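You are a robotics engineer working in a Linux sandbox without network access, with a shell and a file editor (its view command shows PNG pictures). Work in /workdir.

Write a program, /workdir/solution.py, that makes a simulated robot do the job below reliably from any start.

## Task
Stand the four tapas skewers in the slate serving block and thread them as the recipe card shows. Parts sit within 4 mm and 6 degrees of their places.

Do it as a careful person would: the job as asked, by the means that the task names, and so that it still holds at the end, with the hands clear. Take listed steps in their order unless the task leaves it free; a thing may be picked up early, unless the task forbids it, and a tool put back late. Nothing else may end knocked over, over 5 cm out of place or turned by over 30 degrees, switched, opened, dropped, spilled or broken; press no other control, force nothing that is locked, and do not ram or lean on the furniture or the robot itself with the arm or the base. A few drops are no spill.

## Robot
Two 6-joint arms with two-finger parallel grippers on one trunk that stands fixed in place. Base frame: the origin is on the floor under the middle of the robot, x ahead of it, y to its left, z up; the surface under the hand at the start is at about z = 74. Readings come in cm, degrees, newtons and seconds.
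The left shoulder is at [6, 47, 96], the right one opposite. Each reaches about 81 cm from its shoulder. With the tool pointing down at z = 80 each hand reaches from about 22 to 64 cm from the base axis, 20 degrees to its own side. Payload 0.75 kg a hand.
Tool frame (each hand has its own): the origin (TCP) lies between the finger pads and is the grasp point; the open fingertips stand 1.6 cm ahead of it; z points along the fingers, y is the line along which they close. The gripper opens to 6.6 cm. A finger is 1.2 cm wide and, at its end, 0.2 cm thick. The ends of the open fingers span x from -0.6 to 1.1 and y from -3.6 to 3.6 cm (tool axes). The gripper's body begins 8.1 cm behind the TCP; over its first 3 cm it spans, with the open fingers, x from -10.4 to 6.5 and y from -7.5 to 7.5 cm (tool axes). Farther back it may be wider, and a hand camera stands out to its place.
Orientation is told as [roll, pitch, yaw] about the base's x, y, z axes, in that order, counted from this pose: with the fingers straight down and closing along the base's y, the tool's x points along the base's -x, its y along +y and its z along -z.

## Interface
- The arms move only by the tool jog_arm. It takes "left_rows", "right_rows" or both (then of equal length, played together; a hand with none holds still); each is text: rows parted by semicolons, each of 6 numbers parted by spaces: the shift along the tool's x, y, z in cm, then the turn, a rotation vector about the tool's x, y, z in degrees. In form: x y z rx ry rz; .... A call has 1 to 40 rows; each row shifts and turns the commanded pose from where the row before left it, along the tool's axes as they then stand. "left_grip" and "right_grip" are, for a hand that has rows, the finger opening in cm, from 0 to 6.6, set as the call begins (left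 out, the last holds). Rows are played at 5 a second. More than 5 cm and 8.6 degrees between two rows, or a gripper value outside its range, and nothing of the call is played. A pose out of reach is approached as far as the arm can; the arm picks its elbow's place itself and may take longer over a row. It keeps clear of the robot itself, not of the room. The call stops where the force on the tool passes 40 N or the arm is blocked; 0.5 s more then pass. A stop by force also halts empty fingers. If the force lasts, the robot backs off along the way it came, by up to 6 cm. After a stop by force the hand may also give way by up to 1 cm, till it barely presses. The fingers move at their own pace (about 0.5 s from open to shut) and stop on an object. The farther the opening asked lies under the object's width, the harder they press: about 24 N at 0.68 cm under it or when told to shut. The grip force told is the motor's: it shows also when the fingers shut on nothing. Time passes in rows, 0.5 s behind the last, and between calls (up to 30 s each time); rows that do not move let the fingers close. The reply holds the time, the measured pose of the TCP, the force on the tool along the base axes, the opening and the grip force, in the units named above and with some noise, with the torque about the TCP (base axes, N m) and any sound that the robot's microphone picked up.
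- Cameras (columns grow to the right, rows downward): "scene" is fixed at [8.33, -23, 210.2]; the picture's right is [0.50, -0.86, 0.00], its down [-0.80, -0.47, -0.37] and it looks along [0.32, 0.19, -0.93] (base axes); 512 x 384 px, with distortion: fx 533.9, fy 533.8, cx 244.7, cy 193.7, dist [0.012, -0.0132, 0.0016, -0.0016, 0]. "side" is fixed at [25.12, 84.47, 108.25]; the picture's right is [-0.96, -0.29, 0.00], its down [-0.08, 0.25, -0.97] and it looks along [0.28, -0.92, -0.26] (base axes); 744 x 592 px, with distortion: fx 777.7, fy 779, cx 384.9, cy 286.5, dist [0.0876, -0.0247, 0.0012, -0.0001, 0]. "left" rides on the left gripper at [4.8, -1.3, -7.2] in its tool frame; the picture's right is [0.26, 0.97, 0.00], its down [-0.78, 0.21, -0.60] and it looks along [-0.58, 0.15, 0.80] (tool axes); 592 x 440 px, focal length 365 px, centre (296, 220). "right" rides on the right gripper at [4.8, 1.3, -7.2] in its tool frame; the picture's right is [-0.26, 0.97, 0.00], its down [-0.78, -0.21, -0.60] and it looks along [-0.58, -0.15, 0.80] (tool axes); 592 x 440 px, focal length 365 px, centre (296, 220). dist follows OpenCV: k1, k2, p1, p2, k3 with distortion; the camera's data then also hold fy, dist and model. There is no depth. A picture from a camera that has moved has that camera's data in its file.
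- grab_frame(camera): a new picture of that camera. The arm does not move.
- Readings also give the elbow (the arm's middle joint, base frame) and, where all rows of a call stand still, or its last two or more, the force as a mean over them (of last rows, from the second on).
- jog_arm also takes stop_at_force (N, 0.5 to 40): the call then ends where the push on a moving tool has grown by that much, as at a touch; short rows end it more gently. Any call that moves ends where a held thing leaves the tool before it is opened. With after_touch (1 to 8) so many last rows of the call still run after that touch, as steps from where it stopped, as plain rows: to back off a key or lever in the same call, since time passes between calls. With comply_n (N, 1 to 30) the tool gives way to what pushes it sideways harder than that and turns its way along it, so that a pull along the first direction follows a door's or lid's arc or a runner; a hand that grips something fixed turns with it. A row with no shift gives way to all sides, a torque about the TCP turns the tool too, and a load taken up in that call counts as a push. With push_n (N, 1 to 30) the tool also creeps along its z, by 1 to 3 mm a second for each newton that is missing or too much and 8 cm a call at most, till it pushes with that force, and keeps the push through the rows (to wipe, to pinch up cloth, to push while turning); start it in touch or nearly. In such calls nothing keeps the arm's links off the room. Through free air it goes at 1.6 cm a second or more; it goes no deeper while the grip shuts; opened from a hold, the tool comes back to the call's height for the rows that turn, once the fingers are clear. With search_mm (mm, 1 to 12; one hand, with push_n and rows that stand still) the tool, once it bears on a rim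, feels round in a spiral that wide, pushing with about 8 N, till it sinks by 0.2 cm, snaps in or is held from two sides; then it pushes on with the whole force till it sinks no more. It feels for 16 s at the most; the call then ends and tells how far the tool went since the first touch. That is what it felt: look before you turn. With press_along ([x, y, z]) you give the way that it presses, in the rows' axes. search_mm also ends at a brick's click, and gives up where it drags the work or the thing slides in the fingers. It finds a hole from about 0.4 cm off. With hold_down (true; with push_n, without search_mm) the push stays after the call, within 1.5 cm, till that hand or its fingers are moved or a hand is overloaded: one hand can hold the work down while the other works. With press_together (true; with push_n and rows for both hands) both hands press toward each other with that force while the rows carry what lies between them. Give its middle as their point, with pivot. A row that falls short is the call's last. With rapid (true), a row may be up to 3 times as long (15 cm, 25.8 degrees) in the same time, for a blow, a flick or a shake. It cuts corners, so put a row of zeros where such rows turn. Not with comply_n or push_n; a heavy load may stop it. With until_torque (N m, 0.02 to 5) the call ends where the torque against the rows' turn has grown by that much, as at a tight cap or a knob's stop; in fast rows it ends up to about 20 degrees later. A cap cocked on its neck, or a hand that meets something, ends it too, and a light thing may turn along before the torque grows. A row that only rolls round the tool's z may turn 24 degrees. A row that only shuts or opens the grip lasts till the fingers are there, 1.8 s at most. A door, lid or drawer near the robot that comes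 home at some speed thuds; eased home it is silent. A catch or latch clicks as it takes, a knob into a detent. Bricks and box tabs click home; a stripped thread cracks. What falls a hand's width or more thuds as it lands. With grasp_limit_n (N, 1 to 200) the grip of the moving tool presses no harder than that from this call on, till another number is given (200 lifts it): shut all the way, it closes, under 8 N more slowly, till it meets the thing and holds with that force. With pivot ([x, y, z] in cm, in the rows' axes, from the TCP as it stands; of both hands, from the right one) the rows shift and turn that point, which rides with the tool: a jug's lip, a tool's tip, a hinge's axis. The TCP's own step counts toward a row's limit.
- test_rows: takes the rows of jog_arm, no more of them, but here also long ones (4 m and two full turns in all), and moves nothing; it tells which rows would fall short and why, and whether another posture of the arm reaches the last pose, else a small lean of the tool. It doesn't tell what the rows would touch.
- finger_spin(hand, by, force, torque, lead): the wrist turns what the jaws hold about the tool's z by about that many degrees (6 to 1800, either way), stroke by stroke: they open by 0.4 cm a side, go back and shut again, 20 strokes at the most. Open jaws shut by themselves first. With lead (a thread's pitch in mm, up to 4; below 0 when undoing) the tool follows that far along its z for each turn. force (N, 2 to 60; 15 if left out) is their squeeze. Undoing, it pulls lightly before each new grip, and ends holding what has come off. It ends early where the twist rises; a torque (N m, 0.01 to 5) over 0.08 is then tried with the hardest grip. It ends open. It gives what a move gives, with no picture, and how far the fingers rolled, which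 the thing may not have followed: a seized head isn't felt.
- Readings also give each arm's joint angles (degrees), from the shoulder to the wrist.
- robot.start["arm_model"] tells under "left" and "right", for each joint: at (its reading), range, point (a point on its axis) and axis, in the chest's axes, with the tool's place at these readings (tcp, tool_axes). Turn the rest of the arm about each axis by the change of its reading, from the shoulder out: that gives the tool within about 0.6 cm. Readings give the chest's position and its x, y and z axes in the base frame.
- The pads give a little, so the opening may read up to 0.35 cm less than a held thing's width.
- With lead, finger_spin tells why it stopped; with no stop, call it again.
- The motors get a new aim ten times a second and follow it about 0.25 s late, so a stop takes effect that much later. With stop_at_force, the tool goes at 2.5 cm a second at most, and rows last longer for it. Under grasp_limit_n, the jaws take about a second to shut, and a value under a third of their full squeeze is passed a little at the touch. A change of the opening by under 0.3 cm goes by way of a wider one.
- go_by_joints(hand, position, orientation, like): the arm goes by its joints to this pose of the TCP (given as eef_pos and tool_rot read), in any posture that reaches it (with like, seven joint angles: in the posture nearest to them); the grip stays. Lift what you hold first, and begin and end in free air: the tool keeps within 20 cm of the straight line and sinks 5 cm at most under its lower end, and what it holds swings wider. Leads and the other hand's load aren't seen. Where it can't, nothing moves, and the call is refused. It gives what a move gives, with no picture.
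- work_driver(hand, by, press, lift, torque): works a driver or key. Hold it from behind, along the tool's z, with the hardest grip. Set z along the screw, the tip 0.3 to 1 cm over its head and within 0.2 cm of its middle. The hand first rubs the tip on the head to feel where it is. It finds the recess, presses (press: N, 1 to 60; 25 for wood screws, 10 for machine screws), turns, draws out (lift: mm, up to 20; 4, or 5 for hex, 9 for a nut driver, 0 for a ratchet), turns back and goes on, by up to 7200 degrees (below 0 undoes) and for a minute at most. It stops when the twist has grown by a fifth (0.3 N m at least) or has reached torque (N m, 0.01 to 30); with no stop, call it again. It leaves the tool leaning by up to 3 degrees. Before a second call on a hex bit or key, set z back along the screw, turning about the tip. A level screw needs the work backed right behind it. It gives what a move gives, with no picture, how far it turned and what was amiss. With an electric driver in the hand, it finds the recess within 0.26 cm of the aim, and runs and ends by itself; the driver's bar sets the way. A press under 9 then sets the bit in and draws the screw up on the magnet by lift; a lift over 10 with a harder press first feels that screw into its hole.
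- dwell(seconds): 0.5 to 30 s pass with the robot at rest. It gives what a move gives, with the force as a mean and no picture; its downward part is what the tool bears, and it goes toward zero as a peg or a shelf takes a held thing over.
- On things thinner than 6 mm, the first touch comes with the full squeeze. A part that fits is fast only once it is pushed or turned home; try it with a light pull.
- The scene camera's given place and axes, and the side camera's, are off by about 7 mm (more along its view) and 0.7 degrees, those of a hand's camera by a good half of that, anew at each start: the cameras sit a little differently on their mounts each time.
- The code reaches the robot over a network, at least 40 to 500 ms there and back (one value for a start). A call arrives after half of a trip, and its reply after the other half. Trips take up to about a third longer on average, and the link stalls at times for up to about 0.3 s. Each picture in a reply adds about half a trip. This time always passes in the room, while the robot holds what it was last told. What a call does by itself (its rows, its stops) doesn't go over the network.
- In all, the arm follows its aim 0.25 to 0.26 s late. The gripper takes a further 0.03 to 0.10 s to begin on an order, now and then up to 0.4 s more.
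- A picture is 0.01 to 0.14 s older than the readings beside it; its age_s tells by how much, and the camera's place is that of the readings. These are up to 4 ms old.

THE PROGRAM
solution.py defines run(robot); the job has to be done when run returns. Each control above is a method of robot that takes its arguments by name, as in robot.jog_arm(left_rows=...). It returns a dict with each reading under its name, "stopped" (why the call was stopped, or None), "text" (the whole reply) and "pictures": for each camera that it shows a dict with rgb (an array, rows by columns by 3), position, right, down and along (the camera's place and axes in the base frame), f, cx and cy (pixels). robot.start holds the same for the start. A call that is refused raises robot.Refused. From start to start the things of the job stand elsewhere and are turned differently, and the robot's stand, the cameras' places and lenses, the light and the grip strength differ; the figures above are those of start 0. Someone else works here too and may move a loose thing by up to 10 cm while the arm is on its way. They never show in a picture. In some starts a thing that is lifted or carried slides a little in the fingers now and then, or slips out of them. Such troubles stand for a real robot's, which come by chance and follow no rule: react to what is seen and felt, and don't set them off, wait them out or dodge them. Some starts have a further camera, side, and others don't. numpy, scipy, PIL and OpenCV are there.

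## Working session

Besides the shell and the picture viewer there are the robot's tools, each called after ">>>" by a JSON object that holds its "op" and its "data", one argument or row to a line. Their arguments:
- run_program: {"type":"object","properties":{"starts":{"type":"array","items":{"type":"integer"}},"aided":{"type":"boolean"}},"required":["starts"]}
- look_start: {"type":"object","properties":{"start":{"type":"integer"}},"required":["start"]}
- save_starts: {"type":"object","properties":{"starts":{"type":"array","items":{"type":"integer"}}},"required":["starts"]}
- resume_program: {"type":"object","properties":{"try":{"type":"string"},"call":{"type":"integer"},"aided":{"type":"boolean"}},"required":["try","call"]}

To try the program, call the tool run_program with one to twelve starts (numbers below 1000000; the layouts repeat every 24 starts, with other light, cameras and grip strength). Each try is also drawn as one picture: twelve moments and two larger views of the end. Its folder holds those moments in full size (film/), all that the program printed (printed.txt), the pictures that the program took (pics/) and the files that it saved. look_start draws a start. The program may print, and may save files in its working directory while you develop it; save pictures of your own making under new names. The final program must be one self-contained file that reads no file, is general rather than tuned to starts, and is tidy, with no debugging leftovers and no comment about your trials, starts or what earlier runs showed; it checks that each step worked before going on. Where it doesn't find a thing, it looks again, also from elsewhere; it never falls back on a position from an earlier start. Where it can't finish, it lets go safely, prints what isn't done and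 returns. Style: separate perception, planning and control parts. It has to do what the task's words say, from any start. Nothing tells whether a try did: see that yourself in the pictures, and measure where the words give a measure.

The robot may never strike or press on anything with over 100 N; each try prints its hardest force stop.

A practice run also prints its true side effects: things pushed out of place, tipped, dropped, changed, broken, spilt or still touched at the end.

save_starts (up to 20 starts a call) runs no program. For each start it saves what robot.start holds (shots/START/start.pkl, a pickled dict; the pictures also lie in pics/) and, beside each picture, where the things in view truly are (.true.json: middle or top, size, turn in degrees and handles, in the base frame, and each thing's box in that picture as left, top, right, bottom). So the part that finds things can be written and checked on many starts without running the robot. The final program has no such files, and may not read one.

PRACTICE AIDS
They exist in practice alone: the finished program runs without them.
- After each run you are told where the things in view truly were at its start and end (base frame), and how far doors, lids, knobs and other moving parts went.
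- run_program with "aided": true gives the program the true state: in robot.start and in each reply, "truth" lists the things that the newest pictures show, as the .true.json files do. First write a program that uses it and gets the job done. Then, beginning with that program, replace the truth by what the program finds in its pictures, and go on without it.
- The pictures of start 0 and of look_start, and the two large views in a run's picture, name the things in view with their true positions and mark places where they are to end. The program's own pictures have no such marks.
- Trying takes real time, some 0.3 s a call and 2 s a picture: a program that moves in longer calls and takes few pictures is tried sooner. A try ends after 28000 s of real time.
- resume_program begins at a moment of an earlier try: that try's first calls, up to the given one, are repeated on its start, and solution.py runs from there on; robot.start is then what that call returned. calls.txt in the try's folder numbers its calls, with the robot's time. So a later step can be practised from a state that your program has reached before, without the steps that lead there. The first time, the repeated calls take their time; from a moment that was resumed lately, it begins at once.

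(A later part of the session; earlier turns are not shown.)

```bash
cd /workdir; cat src/40_room.py src/47_plan.py
```

```text
# =============================================================================
# Planning: reach, clearance and routes
# =============================================================================

LOWEST_JOINTS = np.radians([-130.0, -55.0, -70.0, -130.0, 10.0, -168.0])
HIGHEST_JOINTS = np.radians([130.0, 69.6, 78.0, 130.0, 122.0, 168.0])
# How readily each joint takes part in a fine move; the fewer joints move, the less their friction spoils it.
MOBILITY = np.array([1.0, 1000.0, 0.04, 0.04, 1.0, 0.0])
SHOULDER_JOINT = np.eye(6)[1]
LONGEST_SPAN = 60.0
AMPLE = 2.5
PALM_POINTS = np.concatenate([body.corners for body in PALM])


def strain(calibration, tools):
    """A cost for each tool pose that grows toward the limits of the arm, and is infinite beyond them."""
    joints, span = calibration.joints_for(tools), calibration.span(tools)
    _, shoulder, _, forearm, pitch, roll = np.moveaxis(np.degrees(joints), -1, 0)
    cost = (excess(span - 56.0, 3.0) + excess(shoulder - 63.0, 4.0) + excess(32.0 - pitch, 10.0)
            + excess(pitch - 108.0, 10.0) + (forearm / 70.0) ** 2 + (roll / 170.0) ** 2)
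    brink = excess(span - 59.2, 0.45) + excess(shoulder - 68.3, 0.75)
    within = np.all((joints > LOWEST_JOINTS) & (joints < HIGHEST_JOINTS), -1) & (span < LONGEST_SPAN)
    return np.where(within, cost + brink, np.inf)


def hand_distance(points, openings):
    """The distance of points, given in the tool's frame, from the hand."""
    folded = points.copy()
    folded[:, 1] = np.abs(folded[:, 1]) - openings / 2
    return np.min([body.distance(folded) for body in FINGER_BODIES] + [body.distance(points) - 0.1 for body in PALM], 0)


class Room:
    """What a hand has to keep clear of: some things, and all that is below a floor."""

    def __init__(self, things, floor=TABLE):
        self.floor = floor
        self.skin = np.concatenate([carry(thing.pose, thing.shape.skin) for thing in things])
        self.tree = KDTree(self.skin)
        self.slabs = [(thing.shape.parts[0], inverse(thing.pose)) for thing in things if thing.name in SLABS]
        self.slabs.append((PEDESTAL, np.eye(4)))

    def above_slabs(self, points):
        return np.min([points[..., 2] - self.floor] + [body.distance(carry(back, points.reshape(-1, 3))).reshape(
            points.shape[:-1]) for body, back in self.slabs], 0)

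    def clearance(self, hand, tools, opening, load=None):
        """The gap, up to an ample one, that each tool pose leaves; the load is a thing posed in the tool's frame."""
        openings = np.broadcast_to(opening, len(tools))
        finger = FINGER + np.multiply.outer(openings / 2, [0.0, 1.0, 0.0])[:, None]
        fingers = np.concatenate([finger, finger * [1.0, -1.0, 1.0]], 1)
        tips = np.where(fingers[..., 2] > 0.0, 4.0, 1.0)
        gaps = np.minimum((self.above_slabs(carry(tools, fingers)) * tips).min(1),
                          self.above_slabs(carry(tools, PALM_POINTS)).min(1) - 0.1)
        for first in range(0, len(tools), 100):
            batch = slice(first, first + 100)
            gaps[batch] = np.minimum(gaps[batch], self.skin_gaps(hand, tools[batch], openings[batch]))
        if load is not None:
            beads = carry(tools @ load.pose, load.shape.beads[:, :3])
            near = self.tree.query(beads, distance_upper_bound=6.0)[0]
            gaps = np.minimum(gaps, (np.minimum(near, self.above_slabs(beads)) - load.shape.beads[:, 3]).min(1))
        return np.minimum(gaps, AMPLE)

    def skin_gaps(self, hand, tools, openings):
        gaps = np.full(len(tools), AMPLE)
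        wrists = place(tools) - HAND_LENGTH * tools[:, :3, 2]
        middles = 0.5 * (wrists + place(tools))
        skin = self.skin[np.all((self.skin > middles.min(0) - 16.0) & (self.skin < middles.max(0) + 16.0), 1)]
        which, point = np.nonzero(np.sum(skin * skin, 1) - 2 * middles @ skin.T < 16.0**2 - np.sum(middles**2, 1)[:, None])
        local = np.einsum("ni,nij->nj", skin[point] - place(tools)[which], axes(tools)[which])
        near = (local[:, 2] < 1.7 + AMPLE) & ((local[:, 2] < -6.8 + AMPLE) | (np.abs(local[:, 0]) < 2.7 + AMPLE))
        np.minimum.at(gaps, which[near], hand_distance(local[near], openings[which[near]]))
        tall = self.skin[self.skin[:, 2] > TABLE + 8.0][::3]
        if len(tall):
            forearms = linkage(hand, backward(hand, tools))[0] - wrists
            offsets = tall - wrists[:, None]
            along = np.clip(np.einsum("mni,mi->mn", offsets, forearms) / FOREARM**2, 0.0, 1.0)
            gaps = np.minimum(gaps, np.linalg.norm(offsets - along[..., None] * forearms[:, None], axis=2).min(1) - 4.5)
        return gaps


def raised(hand, tool, height):
    """A tool pose lifted to a height, and drawn toward the shoulder as far as that takes."""
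    tool = shifted(tool, max(0.0, height - place(tool)[2]) * UP)
    wrist = wrist_offset(hand, tool)
    beyond = np.linalg.norm(wrist[:2]) - np.sqrt((LONGEST_SPAN - 1.5) ** 2 - wrist[2] ** 2)
    return shifted(tool, -max(0.0, beyond) * unit(wrist * [1.0, 1.0, 0.0]))


def straight(calibration, start, end, step):
    """Joint readings along the straight way between two tool poses, about a step apart."""
    distance, angle = gap(start, end)
    count = int(np.ceil(max(distance, 30.0 * angle, 1e-3) / step))
    return calibration.joints_for(between(start, end, np.arange(1, count + 1) / count))


def swing(calibration, start, end, step):
    """Joint readings that change evenly between two tool poses."""
    first, last = calibration.joints_for(start), calibration.joints_for(end)
    count = int(np.ceil(max(gap(start, end)[0], 30.0 * np.abs(last - first).max(), 1e-3) / step))
    return np.linspace(first, last, count + 1)[1:]


def creeping(calibration, joints, point, target):
    """Joint readings near others that have a point of the tool at a target; the shoulder sees to the height."""
    for _ in range(2):
        probes = carry(calibration.tool(joints + 1e-4 * np.eye(7, 6, -1)), point[None])[:, 0]
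        slopes = (probes[1:] - probes[0]) / 1e-4
        weighted = MOBILITY[:, None] * slopes
        joints = joints + weighted @ np.linalg.solve(slopes.T @ weighted, target - probes[0])
    return joints


def sinking(calibration, joints, point, height):
    """Joint readings to which the shoulder alone leads, with a point of the tool at a height."""
    for _ in range(2):
        here, lower = carry(calibration.tool(joints + np.outer([0.0, 1e-4], SHOULDER_JOINT)), point[None])[:, 0, 2]
        joints = joints + SHOULDER_JOINT * 1e-4 * (height - here) / (lower - here)
    return joints


def route(calibration, room, start, goal, opening, load=None):
    """Joint readings on a way to a goal that passes over whatever lies between; None if there is none."""
    hand, best = calibration.hand, (np.inf, None)
    for height in (0.0, 83.0, 88.0, 93.0, 97.0, 102.0, 108.0):
        over = [raised(hand, tool, height) if place(tool)[2] < height else tool for tool in (start, goal)]
        joints = np.concatenate([straight(calibration, start, over[0], 1.0), swing(calibration, *over, 1.0),
                                 straight(calibration, over[1], goal, 1.0)])
        tools = calibration.tool(joints)
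        gaps = room.clearance(hand, tools, opening, load)
        gone = np.linalg.norm(place(tools)[:, None] - [place(start), place(goal)], axis=2)
        lack = np.max(np.minimum(AMPLE - 0.3, np.min(0.8 * gaps[[0, -1]] + 0.1 * gone, 1)) - gaps)
        if np.all((joints > LOWEST_JOINTS - 0.05) & (joints < HIGHEST_JOINTS + 0.05)) and lack < best[0]:
            best = (lack, joints if gaps.min() >= min(0.0, gaps[0] - 0.1) else None)
        if best[0] <= 0.0:
            break
    return best[1]


# =============================================================================
# Planning: which move comes next
# =============================================================================

DETOUR, HOPELESS = 6.0, 80.0
# How far above a hole or a skewer's tip the last, careful part of the way begins.
ENTRY = 1.5
CROOKED = {"skewer": np.radians(2.2), "manchego": np.radians(3.5)}


def hole_berth(table, hole, but=None):
    """The berth for what belongs in a hole next."""
    stack, wanted = table.stacks[hole], table.next_on(hole)
    room = Room(table.things(but=[but] + stack[1:]))
    if not stack:
        return Berth(wanted.pose, ANY_TURN, ENTRY - PEG_END - COLLAR_TOP, 0.0, room, hole)
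    to_tip = TABLE + COLLAR_IN_BLOCK + SKEWER_TIP - place(wanted.pose)[2]
    return Berth(wanted.pose, QUARTER_TURNS if wanted.name == "manchego" else ANY_TURN,
                 to_tip + wanted.shape.half[2] + ENTRY, to_tip - 0.8, room, hole)


def free_spots(table, thing):
    """Spots on the table or on a board that have room around them, and how much."""
    spots = GRID[::4, ::4].reshape(-1, 3)
    spots = spots[(spots[:, 0] > 25.0) & (spots[:, 0] < 62.0) & (np.abs(spots[:, 1]) < 46.0)]
    spots = spots + np.multiply.outer(support(spots, table.slabs), UP)
    others = table.things(but=[thing])
    spots = spots[~covered(spots, others, ("block", "rack", "card"), 4.0)
                  & (covered(spots, others, ("board",), 2.5) == covered(spots, others, ("board",), -2.0))]
    skin = np.concatenate([carry(other.pose, other.shape.skin) for other in others if other.name != "board"])
    space = KDTree(skin[:, :2]).query(spots[:, :2])[0]
    return spots[space > 3.5], space[space > 3.5]


def resting_berths(table, thing, spot):
    """Berths at a spot: upright if the thing can stand, and lying in various directions if it cannot or lies."""
    room, half = Room(table.things(but=[thing])), thing.shape.parts[0].corners.max(0)
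    berths = [] if thing.name == "skewer" else [Berth(frame(spot + half[2] * UP), ANY_TURN, 3.0, 0.4, room, None)]
    if thing.name == "skewer" or tilt_of(thing.pose) > np.radians(65):
        for heading in np.radians(np.arange(0.0, 360.0, 45.0)):
            pose = frame(spot + half[0] * UP, about(2, heading) @ about(1, np.pi / 2))
            beads = carry(pose, thing.shape.beads[:, :3])
            if room.tree.query(beads)[0].min() > 2.5 and np.all(support(beads, table.slabs) == spot[2]):
                berths.append(Berth(pose, QUARTER_TURNS if thing.name == "manchego" else ANY_TURN, 3.0, 0.4, room, None))
    return berths


def laying_down(calibration, table, load, tool):
    """A tool pose near another that has a load just above a free spot, however it sits in the hand; or None."""
    spots, space = free_spots(table, load)
    spots = spots[np.argsort(np.linalg.norm(spots - place(tool), axis=1) - 3.0 * np.minimum(space, 9.0))[:60:4]]
    headings, leans = np.meshgrid(ANY_TURN[::2], np.radians(np.arange(-50.0, 51.0, 10.0)))
    tools = frame(rotation=leaning(headings.ravel(), leans.ravel(), 0.0))
    lowest = carry(tools, np.concatenate([carry(load.pose, load.shape.corners), FINGER]))[..., 2].min(1)
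    heights = np.tile((tools @ load.pose)[:, 2, 3] - lowest, len(spots))
    tools = shifted(tools, spots[:, None] + np.multiply.outer(0.5 - lowest, UP)).reshape(-1, 4, 4)
    cost = heights + strain(calibration, tools) + strain(calibration, shifted(tools, 3.0 * UP))
    best = np.argsort(cost)[:min(300, np.isfinite(cost).sum())]
    if len(best):
        best = best[Room(table.things()).clearance(calibration.hand, tools[best], 4.0) > 1.0]
    return tools[best[0]] if len(best) else None


def righting(part, block):
    """The motion that sets a skewer upright in its hole, or a cube square with the block."""
    if part.name == "skewer":
        pivot, rotation = along_axis(part, PEG_MIDDLE), turn_between(part.pose[:3, 2], UP)
    else:
        pivot, rotation = place(part.pose), about(2, off_square(heading_of(block.pose[:3, 0]) - own_heading(part)))
    return frame(pivot, rotation) @ frame(-pivot)


def is_crooked(part, block):
    return part.name in CROOKED and np.linalg.norm(turn_vector(axes(righting(part, block)))) > CROOKED[part.name]


def handle_of(part):
    """What to take hold of to set a part right: a skewer's bare point, or else the part itself."""
    return Thing("point", part.pose @ frame((SKEWER_TIP - POINT_LENGTH) * UP)) if part.name == "skewer" else copy.copy(part)


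def layer_of(thing):
    return next(number for number, names in enumerate(RECIPE) if thing.name in names)


def onward_cost(calibrations, table, thing, pose, holes):
    """What it will cost to take a thing, put down so, to one of some holes when its turn has come."""
    later, staged = table.foreseen(layer_of(thing), but=thing), Thing(thing.name, pose)
    options = pick_options(calibrations, later.things() + [staged], staged)
    moves = [direct_move(calibrations, staged, options, hole_berth(later, hole)) for hole in holes]
    return np.mean([move.cost if move else HOPELESS for move in moves]) if moves else 0.0


def holes_for(table, thing):
    layer = layer_of(thing)
    return [hole for hole, stack in enumerate(table.stacks) if len(stack) <= layer and RECIPE[layer][hole] == thing.name]


def staging_move(calibrations, table, thing, options, holes):
    """The best move of a thing to a free spot from which it gets to some holes; None if there is none."""
    spots, space = free_spots(table, thing)
    stretch = {hand: np.linalg.norm((spots - SHOULDER[hand])[:, :2], axis=1) for hand in HANDS}
    pairs = itertools.product([hand for hand in options if options[hand]], HANDS) if len(spots) else ()
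    awkward = {(giver, taker): sum(excess(np.abs(stretch[hand] - 45.0) - 7.0, 7.0) for hand in {giver, taker})
               + excess(9.0 - space, 3.0) + 2.0 * covered(spots, table.slabs, ("block",), 12.0) for giver, taker in pairs}
    best = None
    for _ in range(5):
        for (giver, _), drawback in awkward.items():
            spot = spots[drawback.argmin()]
            drawback[np.linalg.norm(spots - spot, axis=1) < 7.0] += 100.0
            for berth in resting_berths(table, thing, spot):
                move = direct_move(calibrations, thing, {giver: options[giver]}, berth)
                if move and (best is None or move.cost + DETOUR < best.cost):
                    onward = onward_cost(calibrations, table, thing, move.way.pose, holes)
                    best = cheapest([best, move._replace(cost=move.cost + DETOUR + onward)])
        if best and best.cost < HOPELESS / 3:
            break
    return best


def rescuing_move(calibrations, table):
    """A move that puts aside a piece which the skewers would fence in."""
    for piece in table.loose:
        if piece.name in PIECES and near(piece, place(table.block.pose), 30.0):
            fenced = table.foreseen(layer_of(piece) + 1, but=piece).things() + [piece]
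            later = cheapest(sum(pick_options(calibrations, fenced, piece).values(), []))
            if later is None or later.cost > 8.0:
                options = pick_options(calibrations, table.things(), piece)
                now = cheapest(sum(options.values(), []))
                if now and (later is None or now.cost < later.cost - 4.0):
                    return staging_move(calibrations, table, piece, options, holes_for(table, piece))
    return None


def clearing_move(calibrations, table, thing):
    """A move that puts aside a piece which lies in the way of a thing."""
    for other in table.loose:
        if other.name in PIECES and other is not thing and near(other, place(thing.pose), 6.0):
            if any(pick_options(calibrations, table.things(but=[other]), thing).values()):
                return staging_move(calibrations, table, other, pick_options(calibrations, table.things(), other),
                                    holes_for(table, other))
    return None


def access_costs(calibrations, table, holes):
    """What it costs at the least to set a skewer into each of some holes, if it could be held at any slant."""
    leans, costs = np.radians(np.arange(-60.0, 61.0, 5.0)), []
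    skewer = Thing("skewer", np.eye(4))
    grips = inverse(hold_tools(skewer, 0.0 * leans, leans, 0.0 * leans, PICK_STYLES[0].depth))
    for berth in (hole_berth(table, hole) for hole in holes):
        way = cheapest(way for hand in HANDS if within_reach(hand, berth.pose)
                       for way in placings(calibrations[hand], skewer.name, grips, berth))
        costs.append(way.cost if way else HOPELESS)
    return np.array(costs)


def harmless_holes(calibrations, table):
    """The open holes that can be filled now without a skewer barring the way to another."""
    holes, bare, harms = table.open_holes(), table.foreseen(0), []
    if table.stacks[holes[0]]:
        return holes
    bare.loose = []
    before = access_costs(calibrations, bare, holes)
    for number, hole in enumerate(holes):
        bare.stacks[hole].append(bare.next_on(hole))
        after = access_costs(calibrations, bare, np.delete(holes, number))
        harms.append(np.max(after - np.delete(before, number), initial=0.0))
        bare.stacks[hole].pop()
    return [hole for hole, harm in zip(holes, harms) if harm < min(harms) + 3.0]


def shared_cost(moves, things, holes):
    """The least that it costs to share out things among holes."""
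    return min(sum(min(moves[pair].cost, 20.0) if moves.get(pair) else 20.0 for pair in zip(order, holes))
               for order in itertools.permutations(things + [None] * (len(holes) - len(things)), len(holes)))


def next_move(calibrations, table, holding=None):
    """The move to make next, or None; holding gives the pick that a hand has already made, by hand.

    The hole that is farthest from the hand that serves it comes first, since full holes bar the way.
    """
    wanted = {hole: table.next_on(hole).name for hole in table.open_holes()}
    rescue = rescuing_move(calibrations, table) if "skewer" in wanted.values() and not holding else None
    if rescue:
        return rescue
    options = {table.held: holding} if holding else {thing: pick_options(calibrations, table.things(), thing)
                                                     for thing in table.loose if thing.name in wanted.values()}
    moves = {(thing, hole): direct_move(calibrations, thing, options[thing], hole_berth(table, hole, thing))
             for thing in options for hole in wanted if wanted[hole] == thing.name}
    direct = {hole: min((move for (_, to), move in moves.items() if move and to == hole), default=None,
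                        key=lambda move: move.cost + shared_cost(moves, [other for other in options if other is not move.thing],
                                                                 [other for other in wanted if other != hole]))
              for hole in wanted}

    def remoteness(hole):
        hands = [direct[hole].hand] if direct[hole] else HANDS
        return min(np.linalg.norm(place(table.next_on(hole).pose) - SHOULDER[hand]) for hand in hands)

    holes = sorted(harmless_holes(calibrations, table), key=remoteness, reverse=True)
    for hole in holes:
        move = cheapest(moves.get((thing, hole)) for thing in options if thing.put_aside)
        if move and move.cost < 3 * DETOUR:
            return move
    for hole in holes:
        move = direct[hole]
        if move is None or move.cost > 2 * DETOUR:
            move = cheapest([move] + [staging_move(calibrations, table, thing, options[thing], [hole])
                                      for thing in options if thing.name == wanted[hole]])
        if move and move.cost < HOPELESS:
            return move
    if holding:
        return staging_move(calibrations, table, table.held, holding, holes_for(table, table.held))
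    return cheapest(clearing_move(calibrations, table, thing) for thing in options)
```

```bash
cd /workdir; cat src/10_geometry.py; cat src/45_grasps.py
```

```text
"""Stands four tapas skewers in the slate serving block and threads them layer by layer, as the recipe card shows.

Perception fits models of the things to pictures, and calibrates each arm and its camera on the block.
Planning chooses the next thing, the hand, the grasp, the vantages and a free way.
Control makes each move by sight, checks its outcome and looks at things again after any setback.
"""

import copy
import itertools
from collections import Counter, namedtuple

import cv2
import numpy as np
from scipy.spatial import ConvexHull, KDTree
from scipy.spatial.transform import Rotation

# =============================================================================
# Geometry: rigid frames (4 x 4 matrices; cm and radians) and the arm's linkage
# =============================================================================

UP = np.array([0.0, 0.0, 1.0])
HANDS = ("left", "right")
TOOL_DOWN = np.diag([-1.0, 1.0, -1.0])
SHOULDER = {"left": np.array([6.0, 47.0, 96.0]), "right": np.array([6.0, -47.0, 96.0])}
UPPER_ARM = np.array([5.955, 0.0, 30.0])
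FOREARM = 30.0
HAND_LENGTH = 19.974
LINK_TO_TOOL = np.array([[0.0, 0.0, 1.0], [0.0, 1.0, 0.0], [-1.0, 0.0, 0.0]])


def unit(v):
    v = np.asarray(v, float)
    return v / np.maximum(np.linalg.norm(v, axis=-1, keepdims=True), 1e-12)


def excess(value, scale):
    return (np.maximum(value, 0.0) / scale) ** 2


def about(axis, angle):
    """Rotation matrices about coordinate axis 0, 1 or 2."""
    angle = np.asarray(angle, float)
    i, j = (axis + 1) % 3, (axis + 2) % 3
    matrix = np.zeros(angle.shape + (3, 3))
    matrix[..., axis, axis] = 1.0
    matrix[..., i, i] = matrix[..., j, j] = np.cos(angle)
    matrix[..., j, i] = np.sin(angle)
    matrix[..., i, j] = -np.sin(angle)
    return matrix


def turn(vector):
    return Rotation.from_rotvec(vector).as_matrix()


def turn_vector(matrix):
    return Rotation.from_matrix(matrix).as_rotvec()


def turn_between(a, b):
    """The smallest rotation that takes direction a to direction b."""
    axis = np.cross(a, b)
    return turn(unit(axis) * np.arctan2(np.linalg.norm(axis), np.dot(a, b)))


def frame(position=(0.0, 0.0, 0.0), rotation=np.eye(3)):
    position, rotation = np.asarray(position, float), np.asarray(rotation, float)
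    pose = np.zeros(np.broadcast_shapes(position.shape[:-1], rotation.shape[:-2]) + (4, 4))
    pose[..., :3, :3], pose[..., :3, 3], pose[..., 3, 3] = rotation, position, 1.0
    return pose


def place(pose):
    return pose[..., :3, 3]


def axes(pose):
    return pose[..., :3, :3]


def inverse(pose):
    back = np.swapaxes(axes(pose), -1, -2)
    return frame(-(back @ place(pose)[..., None])[..., 0], back)


def carry(pose, points):
    """Points given in a frame (or in each of several), expressed outside it."""
    return points @ np.swapaxes(axes(pose), -1, -2) + place(pose)[..., None, :]


def shifted(pose, offset):
    return frame(place(pose) + offset, axes(pose))


def nudge(twist):
    """The frame for a small turn (first three numbers) and shift (last three)."""
    return frame(twist[..., 3:], turn(twist[..., :3]))


def twist_of(pose):
    return np.concatenate([turn_vector(axes(pose)), place(pose)], axis=-1)


def between(start, end, fractions):
    """Poses on the straight way from start to end."""
    fractions = np.asarray(fractions, float)[:, None]
    swing = turn_vector(axes(end) @ axes(start).T)
    return frame(place(start) + fractions * (place(end) - place(start)), turn(fractions * swing) @ axes(start))


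def gap(a, b):
    """Distance and angle between two poses."""
    return np.linalg.norm(place(a) - place(b)), np.linalg.norm(turn_vector(axes(a).T @ axes(b)))


def heading_of(vector):
    return np.arctan2(vector[..., 1], vector[..., 0])


def tilt_of(pose):
    """Angle between a frame's z axis and the vertical, whichever end is up."""
    return np.arccos(np.clip(np.abs(pose[..., 2, 2]), 0.0, 1.0))


def leaning(heading, lean, bank):
    """Tool axes with the fingers leaning from straight down toward a heading, and banked to one side."""
    return about(2, heading) @ about(0, bank) @ about(1, -lean) @ TOOL_DOWN


def pose_from_reading(position, angles):
    return frame(position, Rotation.from_euler("xyz", angles, degrees=True).as_matrix() @ TOOL_DOWN)


def reading_angles(pose):
    return Rotation.from_matrix(axes(pose) @ TOOL_DOWN).as_euler("xyz", degrees=True)


def linkage(hand, joints):
    """Elbow, wrist, the forearm's axes and the tool's pose for given joint angles."""
    upper = about(2, joints[..., 0]) @ about(1, joints[..., 1])
    elbow = SHOULDER[hand] + upper @ UPPER_ARM
    fore = upper @ about(1, joints[..., 2])
    wrist = elbow + FOREARM * fore[..., 0]
    last = fore @ about(0, joints[..., 3]) @ about(1, joints[..., 4]) @ about(0, joints[..., 5])
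    return elbow, wrist, fore, frame(wrist + HAND_LENGTH * last[..., 0], last @ LINK_TO_TOOL)


def forward(hand, joints):
    return linkage(hand, joints)[3]


def wrist_offset(hand, pose):
    return place(pose) - HAND_LENGTH * pose[..., :3, 2] - SHOULDER[hand]


def backward(hand, pose):
    """Joint angles (elbow up) for a tool pose; the arm is stretched where it is out of reach."""
    wrist = wrist_offset(hand, pose)
    span, upper = np.linalg.norm(wrist, axis=-1), np.linalg.norm(UPPER_ARM)
    waist = heading_of(wrist)
    rise = np.arcsin(wrist[..., 2] / span)
    at_shoulder = np.arccos(np.clip((upper**2 + span**2 - FOREARM**2) / (2 * upper * span), -1, 1))
    at_wrist = np.arccos(np.clip((FOREARM**2 + span**2 - upper**2) / (2 * FOREARM * span), -1, 1))
    shoulder = np.arctan2(UPPER_ARM[2], UPPER_ARM[0]) - rise - at_shoulder
    droop = at_wrist - rise
    rest = np.swapaxes(about(2, waist) @ about(1, droop), -1, -2) @ axes(pose) @ LINK_TO_TOOL.T
    return np.stack([waist, shoulder, droop - shoulder, np.arctan2(rest[..., 1, 0], -rest[..., 2, 0]),
                     np.arccos(np.clip(rest[..., 0, 0], -1, 1)), np.arctan2(rest[..., 0, 1], rest[..., 0, 2])], -1)


def gravity_load(hand, joints):
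    """The weight's torque on each joint, as a share of what it is with the arm stretched."""
    elbow, wrist, fore, tool = linkage(hand, joints)
    across = fore[..., 1]
    wrist_across = (fore @ about(0, joints[..., 3]))[..., 1]
    hand_mass = wrist + 0.45 * (place(tool) - wrist)
    fore_mass = 0.5 * (elbow + wrist)

    def torque(axis, pivot, mass_place):
        return np.sum(np.cross(mass_place - pivot, -UP) * axis, -1)

    base = SHOULDER[hand]
    load = np.zeros(joints.shape)
    load[..., 1] = (0.4 * torque(across, base, elbow) + 0.75 * torque(across, base, fore_mass)
                    + torque(across, base, hand_mass)) / 115.0
    load[..., 2] = (0.75 * torque(across, elbow, fore_mass) + torque(across, elbow, hand_mass)) / 50.0
    load[..., 3] = torque(fore[..., 0], wrist, hand_mass) / 9.0
    load[..., 4] = torque(wrist_across, wrist, hand_mass) / 9.0
    return load


class Convex:
    """A convex body given by its corners."""

    def __init__(self, corners):
        self.corners = np.asarray(corners, float)
        planes = np.unique(ConvexHull(self.corners).equations.round(5), axis=0)
        self.normals, self.offsets = planes[:, :3], planes[:, 3]

    def distance(self, points):
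        """A lower bound on the distance from the body; negative inside."""
        heights = self.normals @ points.reshape(-1, 3).T + self.offsets[:, None]
        return heights.max(0).reshape(points.shape[:-1])

    def cuts(self, eye, points, margin=0.0):
        """Whether the sight lines from an eye to points pass through the body."""
        start = eye @ self.normals.T + self.offsets - margin
        slope = (points - eye) @ self.normals.T
        slope = np.where(np.abs(slope) < 1e-9, 1e-9, slope)
        crossing = -start / slope
        enters = np.where(slope < 0, crossing, 0.0).max(-1)
        leaves = np.where(slope > 0, crossing, 1.0).min(-1)
        return enters < leaves


def box_corners(x, y, z):
    return np.array(list(itertools.product(x, y, z)), float)




# =============================================================================
# Planning: grasps, and moves of one thing from where it is to where it belongs
# =============================================================================

BACK_OFF, RELEASE = 7.0, 0.9
PAD_MIDDLE, FINGERTIP = 0.3, 1.66
TIGHTEST = 0.05
ANY_TURN, QUARTER_TURNS = np.radians(np.arange(0.0, 360.0, 10.0)), np.radians(np.arange(0.0, 360.0, 90.0))

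# A place for a thing: its pose there, the turns about its own axis that will do, how far above the pose
# the straight way in begins and the thing may be let go, what is around, and the block's hole if it is one.
Berth = namedtuple("Berth", "pose turns entry highest_release room hole")
# How to pick: how much wider than the thing the fingers open, how far past its middle they reach,
# the step between the poses that are tried and how far the hand banks, both in degrees.
Style = namedtuple("Style", "cost spare depth step banks")
PICK_STYLES = (Style(0.0, 1.6, 0.8, 5.0, (0.0,)),
               Style(2.0, 0.8, 0.4, 2.5, (-8.0, 0.0, 8.0)),
               Style(5.0, 0.6, 0.15, 1.25, (-15.0, -8.0, 0.0, 8.0, 15.0)))
Pick = namedtuple("Pick", "cost tool grip opening")
Placing = namedtuple("Placing", "cost pose drop")
Move = namedtuple("Move", "cost thing hand pick berth way")


def backed(tools, distance):
    return tools @ frame(np.multiply.outer(distance, -UP))


def crowding(gaps):
    return np.where(gaps > TIGHTEST, 2.0 * excess(1.3 - gaps, 1.0), np.inf)


def hold_tools(thing, headings, leans, banks, deepest):
    """Tool poses that have a thing between the fingertips, which stay above its underside."""
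    half = thing.shape.parts[0].corners.max(0)
    beneath = min(half[0], half[2]) - 0.25 - 0.5 * np.abs(np.sin(leans)) - (half[0] + 0.4) * np.abs(np.sin(banks))
    ahead = np.minimum(np.maximum(beneath / np.cos(leans), 0.35), deepest)
    grasp = np.stack([np.full(len(leans), PAD_MIDDLE), np.zeros(len(leans)), FINGERTIP - ahead], -1)
    tools = frame(place(thing.pose), leaning(headings, leans, banks)) @ frame(-grasp)
    return shifted(tools, np.multiply.outer(np.maximum(ahead * np.cos(leans) - beneath, 0.0), UP))


def picks_in_style(calibration, room, thing, style):
    """The best way to pick a thing up for each way that it can sit in the hand."""
    lying = is_lying(thing)
    square, askew = np.radians(np.arange(0.0, 360.0, 2 * style.step)), [0.0]
    if thing.name == "manchego" or lying:
        square = own_heading(thing) + QUARTER_TURNS
        askew = np.radians(np.arange(-30.0, 30.1, 1.5 * style.step))
    square, askew, leans, banks = (grid.ravel() for grid in np.meshgrid(
        square, askew, np.radians(np.arange(-55.0, 55.1, style.step)), np.radians(style.banks)))
    tools = hold_tools(thing, square + askew, leans, banks, style.depth)
    grips = inverse(hold_tools(thing, square, leans, 0.0 * banks, style.depth)) @ thing.pose
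    half = thing.shape.parts[0].corners.max(0)
    openings = style.spare + 2 * (half.max() if lying else half[0]) + 2.0 * np.abs(np.sin(askew))
    if thing.name == "manchego":
        openings += 2.0 * np.abs(np.sin(banks))
    cost = (style.cost + strain(calibration, tools) + (leans / 0.7) ** 2 + (askew / 0.2) ** 2 + (banks / 0.2) ** 2
            + 0.2 * strain(calibration, backed(tools, BACK_OFF)) + 0.2 * strain(calibration, shifted(tools, 2.0 * UP)))
    for failed in thing.failed_picks:
        cost += 3.0 * (np.sum(axes(tools) * axes(failed), (1, 2)) > 1.0 + 2.0 * np.cos(np.radians(25)))
    if thing.name == "skewer":
        cost[np.abs(grips[:, 1, 2]) > 0.3] = np.inf
    worst = np.zeros(len(cost))
    for distance in (0.0, 1.0, 2.5, 4.5, BACK_OFF):
        left = np.isfinite(cost + worst)
        if left.any():
            worst[left] = np.maximum(worst[left], crowding(room.clearance(
                calibration.hand, backed(tools[left], distance), openings[left])))
    cost, best = cost + worst, {}
    for index in np.argsort(cost)[:np.isfinite(cost).sum()]:
        best.setdefault(tuple(np.round(grips[index, :3, 2] * 15.0) + 0.0), index)
    return [Pick(cost[index], tools[index], grips[index], openings[index]) for index in best.values()]


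def picks(calibration, room, thing):
    """Ways to pick a thing up; the more cramped styles are tried where the others give no good way."""
    found = []
    for style in PICK_STYLES:
        if not any(pick.cost < style.cost + 3.0 for pick in found):
            found += picks_in_style(calibration, room, thing, style)
    return found


def following(tool, before, after):
    """A tool pose, planned for a thing as it seemed to lie before, for where it has been seen since."""
    swing = about(2, off_square(own_heading(after) - own_heading(before)))
    return frame(place(after.pose), swing) @ frame(-place(before.pose)) @ tool


def placings(calibration, name, grips, berth):
    """The best way to bring a thing into a berth, or None, for each way that it sits in the hand."""
    hand, poses = calibration.hand, berth.pose @ frame(rotation=about(2, berth.turns))
    if name != "skewer":
        poses = np.concatenate([poses, poses @ frame(rotation=about(0, np.pi))])
    owner, poses = np.repeat(np.arange(len(grips)), len(poses)), np.tile(poses, (len(grips), 1, 1))
    tools = poses @ inverse(np.array(grips))[owner]
    sensible = (tools[:, 2, 2] < -np.cos(np.radians(68))) & (np.abs(tools[:, 2, 1]) < 0.35)
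    owner, poses, tools = owner[sensible], poses[sensible], tools[sensible]
    width = 2 * SHAPES[name].parts[0].corners[:, 0].max()
    worst, cost, drops = np.zeros(len(tools)), np.full(len(tools), np.inf), np.zeros(len(tools))
    for height in np.append(np.linspace(berth.entry, 0.4, int(berth.entry / 1.2) + 2), 0.0):
        here = np.where(np.isfinite(worst), strain(calibration, shifted(tools, height * UP)), np.inf)
        left = np.isfinite(here)
        if left.any():
            here[left] += crowding(np.minimum(*(berth.room.clearance(hand, shifted(tools[left], height * UP), opening)
                                                for opening in (width, width + RELEASE))))
        worst = np.maximum(worst, here)
        if height <= berth.highest_release:
            better = worst + 1.2 * height + 1.5 * (height > 0.0) < cost
            cost[better], drops[better] = (worst + 1.2 * height + 1.5 * (height > 0.0))[better], height
    cost += (np.arccos(np.minimum(-tools[:, 2, 2], 1.0)) / 0.7) ** 2
    best = [None] * len(grips)
    for index in np.argsort(cost)[:np.isfinite(cost).sum()]:
        best[owner[index]] = best[owner[index]] or Placing(cost[index], poses[index], drops[index])
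    return best


def cost_of(option):
    return option.cost


def cheapest(options):
    return min((option for option in options if option is not None), key=cost_of, default=None)


def pick_options(calibrations, things, thing):
    """By hand, the ways to pick up one of some things."""
    room = Room(things)
    return {hand: picks(calibrations[hand], room, thing) for hand in HANDS if within_reach(hand, thing.pose)}


def within_reach(hand, pose):
    return np.linalg.norm((place(pose) - SHOULDER[hand])[:2]) < LONGEST_SPAN + HAND_LENGTH


def direct_move(calibrations, thing, options, berth):
    """The best move of a thing straight into a berth, by one of its picks; None if there is none."""
    moves = []
    for hand, choices in options.items():
        if choices and within_reach(hand, berth.pose):
            ways = placings(calibrations[hand], thing.name, [pick.grip for pick in choices], berth)
            moves += [Move(pick.cost + way.cost, thing, hand, pick, berth, way)
                      for pick, way in zip(choices, ways) if way]
    return cheapest(moves)
```

```bash
cd /workdir; cat dev/trace.py; cat dev/record.py; ls runs | tail -8; ls runs/027* | head -20; ls tools
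```

```text
def _trace():
    g = globals(); R = []
    def note(*a): R[0].note(*a)
    def tru(name, at):
        c = [t for t in R[0].truth or [] if SHORT.get(t['name']) == name]
        if not c: return ''
        t = min(c, key=lambda t: np.linalg.norm(np.array(t['centre']) - at)); return 'TRUE %s y%.0f t%.0f' % (t['centre'], t['yaw'], t['tilt'])
    def wrap(owner, name, before=None, after=None):
        f = g[name] if owner is None else getattr(owner, name)
        def w(*a, **k):
            if before: before(*a, **k)
            r = f(*a, **k)
            if after: after(r, *a, **k)
            return r
        if owner is None: g[name] = w
        else: setattr(owner, name, w)
    def show(t): return '%s %s t%.0f h%.0f' % (t.name, place(t.pose), np.degrees(tilt_of(t.pose)), np.degrees(own_heading(t)))
    def state(W):
        n = len(R[0].calls) - 1
        pickle.dump(dict(errors={h: c.errors for h, c in W.calibrations.items()}, wood={h: c.wood for h, c in W.calibrations.items()},
             slabs=[(t.name, t.pose) for t in W.table.slabs], loose=[(t.name, t.pose) for t in W.table.loose], stacks=[[(t.name, t.pose) for t in s] for s in W.table.stacks],
             loads={h: a.load and (a.load.name, a.load.pose) for h, a in W.arms.items()}), open('state_%04d.pkl' % n, 'wb'))
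    WP = []  # hooks_first
    import os
    START = int(os.getcwd().split('start')[-1]) if 'start' in os.getcwd() else -1
    if 'hooks' in g: g['hooks'](START, wrap, note, WP)
    wrap(Workplace, '__init__', after=lambda r, s, *a: WP.append(s))
    wrap(None, 'calibrate', after=lambda r, *a: note('calibrated', r))
    wrap(None, 'next_move', before=lambda *a: state(WP[0]), after=lambda m, *a: note('=== NONE' if m is None else '=== %s %s -> %s cost %.1f lean %.0f drop %.1f open %.1f' % (m.hand, show(m.thing), m.berth.hole if m.berth.hole is not None else place(m.berth.pose), m.cost, np.degrees(tilt_of(m.pick.tool)), m.way.drop, m.pick.opening)))
    wrap(Table, 'update', after=lambda r, s, v: note('update', len(v), 'views; missing', dict(s.missing()), 'stacks', [len(x) for x in s.stacks], 'blk', place(s.block.pose), [show(t) for t in s.loose if is_lying(t)]))
    wrap(Table, 'follow', after=lambda r, s, t, v, b: note(' follow %.2f' % r.merit, show(r.thing), 'd', place(r.thing.pose) - place(t.pose), len(v)))
    wrap(None, 'fit_seated', after=lambda r, t, v, b: note(' seated %.2f' % r.merit, t.name, place(r.thing.pose) - place(t.pose), 't%.1f' % np.degrees(tilt_of(r.thing.pose)), 'yaw %.1f' % np.degrees(off_square(own_heading(r.thing) - heading_of(WP[0].table.block.pose[:3, 0]))) if t.name == 'manchego' else '', len(v), tru(t.name, place(t.pose))))
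    wrap(Handling, 'track', after=lambda r, s, v: note(' track', show(s.thing)))
    wrap(None, 'fit_held', after=lambda r, l, v: note(' held %.2f' % r.merit, place(r.thing.pose), 'moved %.2f %.1f' % (gap(l.pose, r.thing.pose)[0], np.degrees(gap(l.pose, r.thing.pose)[1])), 'axis', r.thing.pose[:3, 2], 'w %.2f' % v.opening))
    wrap(Handling, 'find_hole', after=lambda r, s, v: note(' hole', r - place(s.berth.pose) + UP, len(v)))
    wrap(None, 'fit_standing', after=lambda r, t, v, *a: len(a) > 1 and note(' tip %.2f' % r.edges, along_axis(Thing('skewer', r.pose), SKEWER_TIP) - along_axis(t, SKEWER_TIP), 't%.1f' % np.degrees(tilt_of(r.pose)), len(v), tru('skewer', place(t.pose))))
    CR = []
    AIM = []
    def crept(r, s, *a, **k):
        if not AIM: return
        end, m = AIM; Rr = about(2, heading_of(m - SHOULDER[s.hand]))
        CR.append('%.0f,%.0f/%.2f' % (*((s.locate(end, sinking(s.calibration, s.joints, end, m[2] - 0.05)) - m) @ Rr)[:2] * 100, s.locate(end)[2] - m[2]))
    wrap(Arm, 'creep', after=crept)
    def entering(s, m): CR.clear(); AIM[:] = [carry(inverse(s.pointing(m)), m[None])[0], m]
    wrap(Handling, 'enter', before=entering, after=lambda r, s, m: (AIM.clear(), note(' enter', r, *CR, R[0].last.get(s.arm.hand + '_force'), 'p%.0f r%.0f' % tuple(np.degrees(s.arm.joints[[4, 3]])))))
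    wrap(Handling, 'slide_home', after=lambda r, s, m, mid: note(' home', place(s.arm.tool) - place(s.pointing(mid - (s.berth.entry - ENTRY - s.way.drop) * UP)), R[0].last.get(s.arm.hand + '_force')))
    wrap(None, 'set_right', before=lambda w, p: (CR.clear(), state(w), note('=== right', show(p))), after=lambda r, w, p: note(' righted', r, *CR))
    wrap(None, 'lay_down', before=lambda w, a: note('=== lay down'))
    for E in (Setback, Rethink):
        def init(s, *a, E=E): Exception.__init__(s, *a); note('!!!', E.__name__, *a)
        E.__init__ = init
    g['TROUBLES'] = (Setback,)
    inner = g['run']
    def run(robot):
        R.append(Recorder(robot))
        try: inner(R[0])
        except Exception:
            import traceback; note(traceback.format_exc()); print(traceback.format_exc()[-500:])
        R[0].save(); note('END cpu %.0f clock %.0f' % (time.process_time(), R[0].last.get('clock', 0)))
    g['run'] = run
_trace()


# ---- development only
import pickle, time
class Recorder:
    def __init__(s, robot):
        s.robot = robot; s.Refused = robot.Refused; s.start = robot.start; s.calls = []; s.notes = []; s.truth = robot.start.get('truth')
        s.calls.append(('start', {}, s.clean(robot.start)))
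    def clean(s, r):
        d = {k: v for k, v in r.items() if k != 'pictures'}
        d['pictures'] = {c: {a: b for a, b in p.items() if a != 'rgb'} for c, p in r.get('pictures', {}).items()}
        return d
    def __getattr__(s, name):
        def call(**kw):
            try: r = getattr(s.robot, name)(**kw)
            except s.Refused as e:
                s.calls.append((name, kw, str(e))); raise
            s.calls.append((name, kw, s.clean(r))); s.last = r
            if r.get('truth'): s.truth = r['truth']
            if len(s.calls) % 50 == 0: s.save()
            return r
        return call
    def note(s, *a):
        with open('notes.txt', 'a') as f: print(len(s.calls) - 1, *a, file=f)
    def save(s): pickle.dump(s.calls, open('calls.pkl', 'wb'))
np.set_printoptions(precision=2, suppress=True, linewidth=220)
SHORT={'slate serving block':'block','tapas skewer':'skewer','chorizo slice':'chorizo','manchego cube':'manchego','green olive':'olive','gherkin chunk':'gherkin','pearl onion':'onion','cherry tomato':'tomato'}
def truethings(T):
    out=[]
    for t in T:
        if t['name'] not in SHORT: continue
        n=SHORT[t['name']]; c=np.array(t['centre'],float)
        if n=='block': c[2]-=1.7
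        if n=='skewer': c[2]-=3.1
        th=Thing(n,frame(c,about(2,np.radians(t['yaw'])))); th.tilt=t['tilt']; out.append(th)
    return out
027_start50304
027_start50405
027_start50506
027_start50607
027_start50708
027_start50809
027_start50910
027_start51011
runs/027_start31219:
calls.pkl
calls.txt
film
film.png
notes.txt
pics
printed.txt
solution.py
state_0073.pkl
state_0094.pkl
state_0130.pkl
state_0163.pkl
state_0194.pkl
state_0222.pkl
state_0255.pkl
state_0270.pkl
state_0304.pkl
state_0340.pkl
state_0372.pkl
_a.py
_b.py
_e.py
blockfit.py
both.sh
build.py
bulge.py
calrun.py
carve.py
check.py
colors.py
edit.py
errmodel.py
fingerfit.py
lib.py
measure.py
mont.py
moves.py
profile_fit.py
rectify.py
runlib.py
scenes.py
shapefit.py
sheet.py
showcalls.py
slabtruth.pkl
slabtruth.py
sysid.py
t_cal.py
t_creep.py
t_creep2.py
t_find.py
t_fit.py
t_lag.py
t_mouth.py
t_moved.py
t_plan.py
t_scene.py
t_skewer.py
t_steps.py
t_stick.py
t_top.py
truth.py
```

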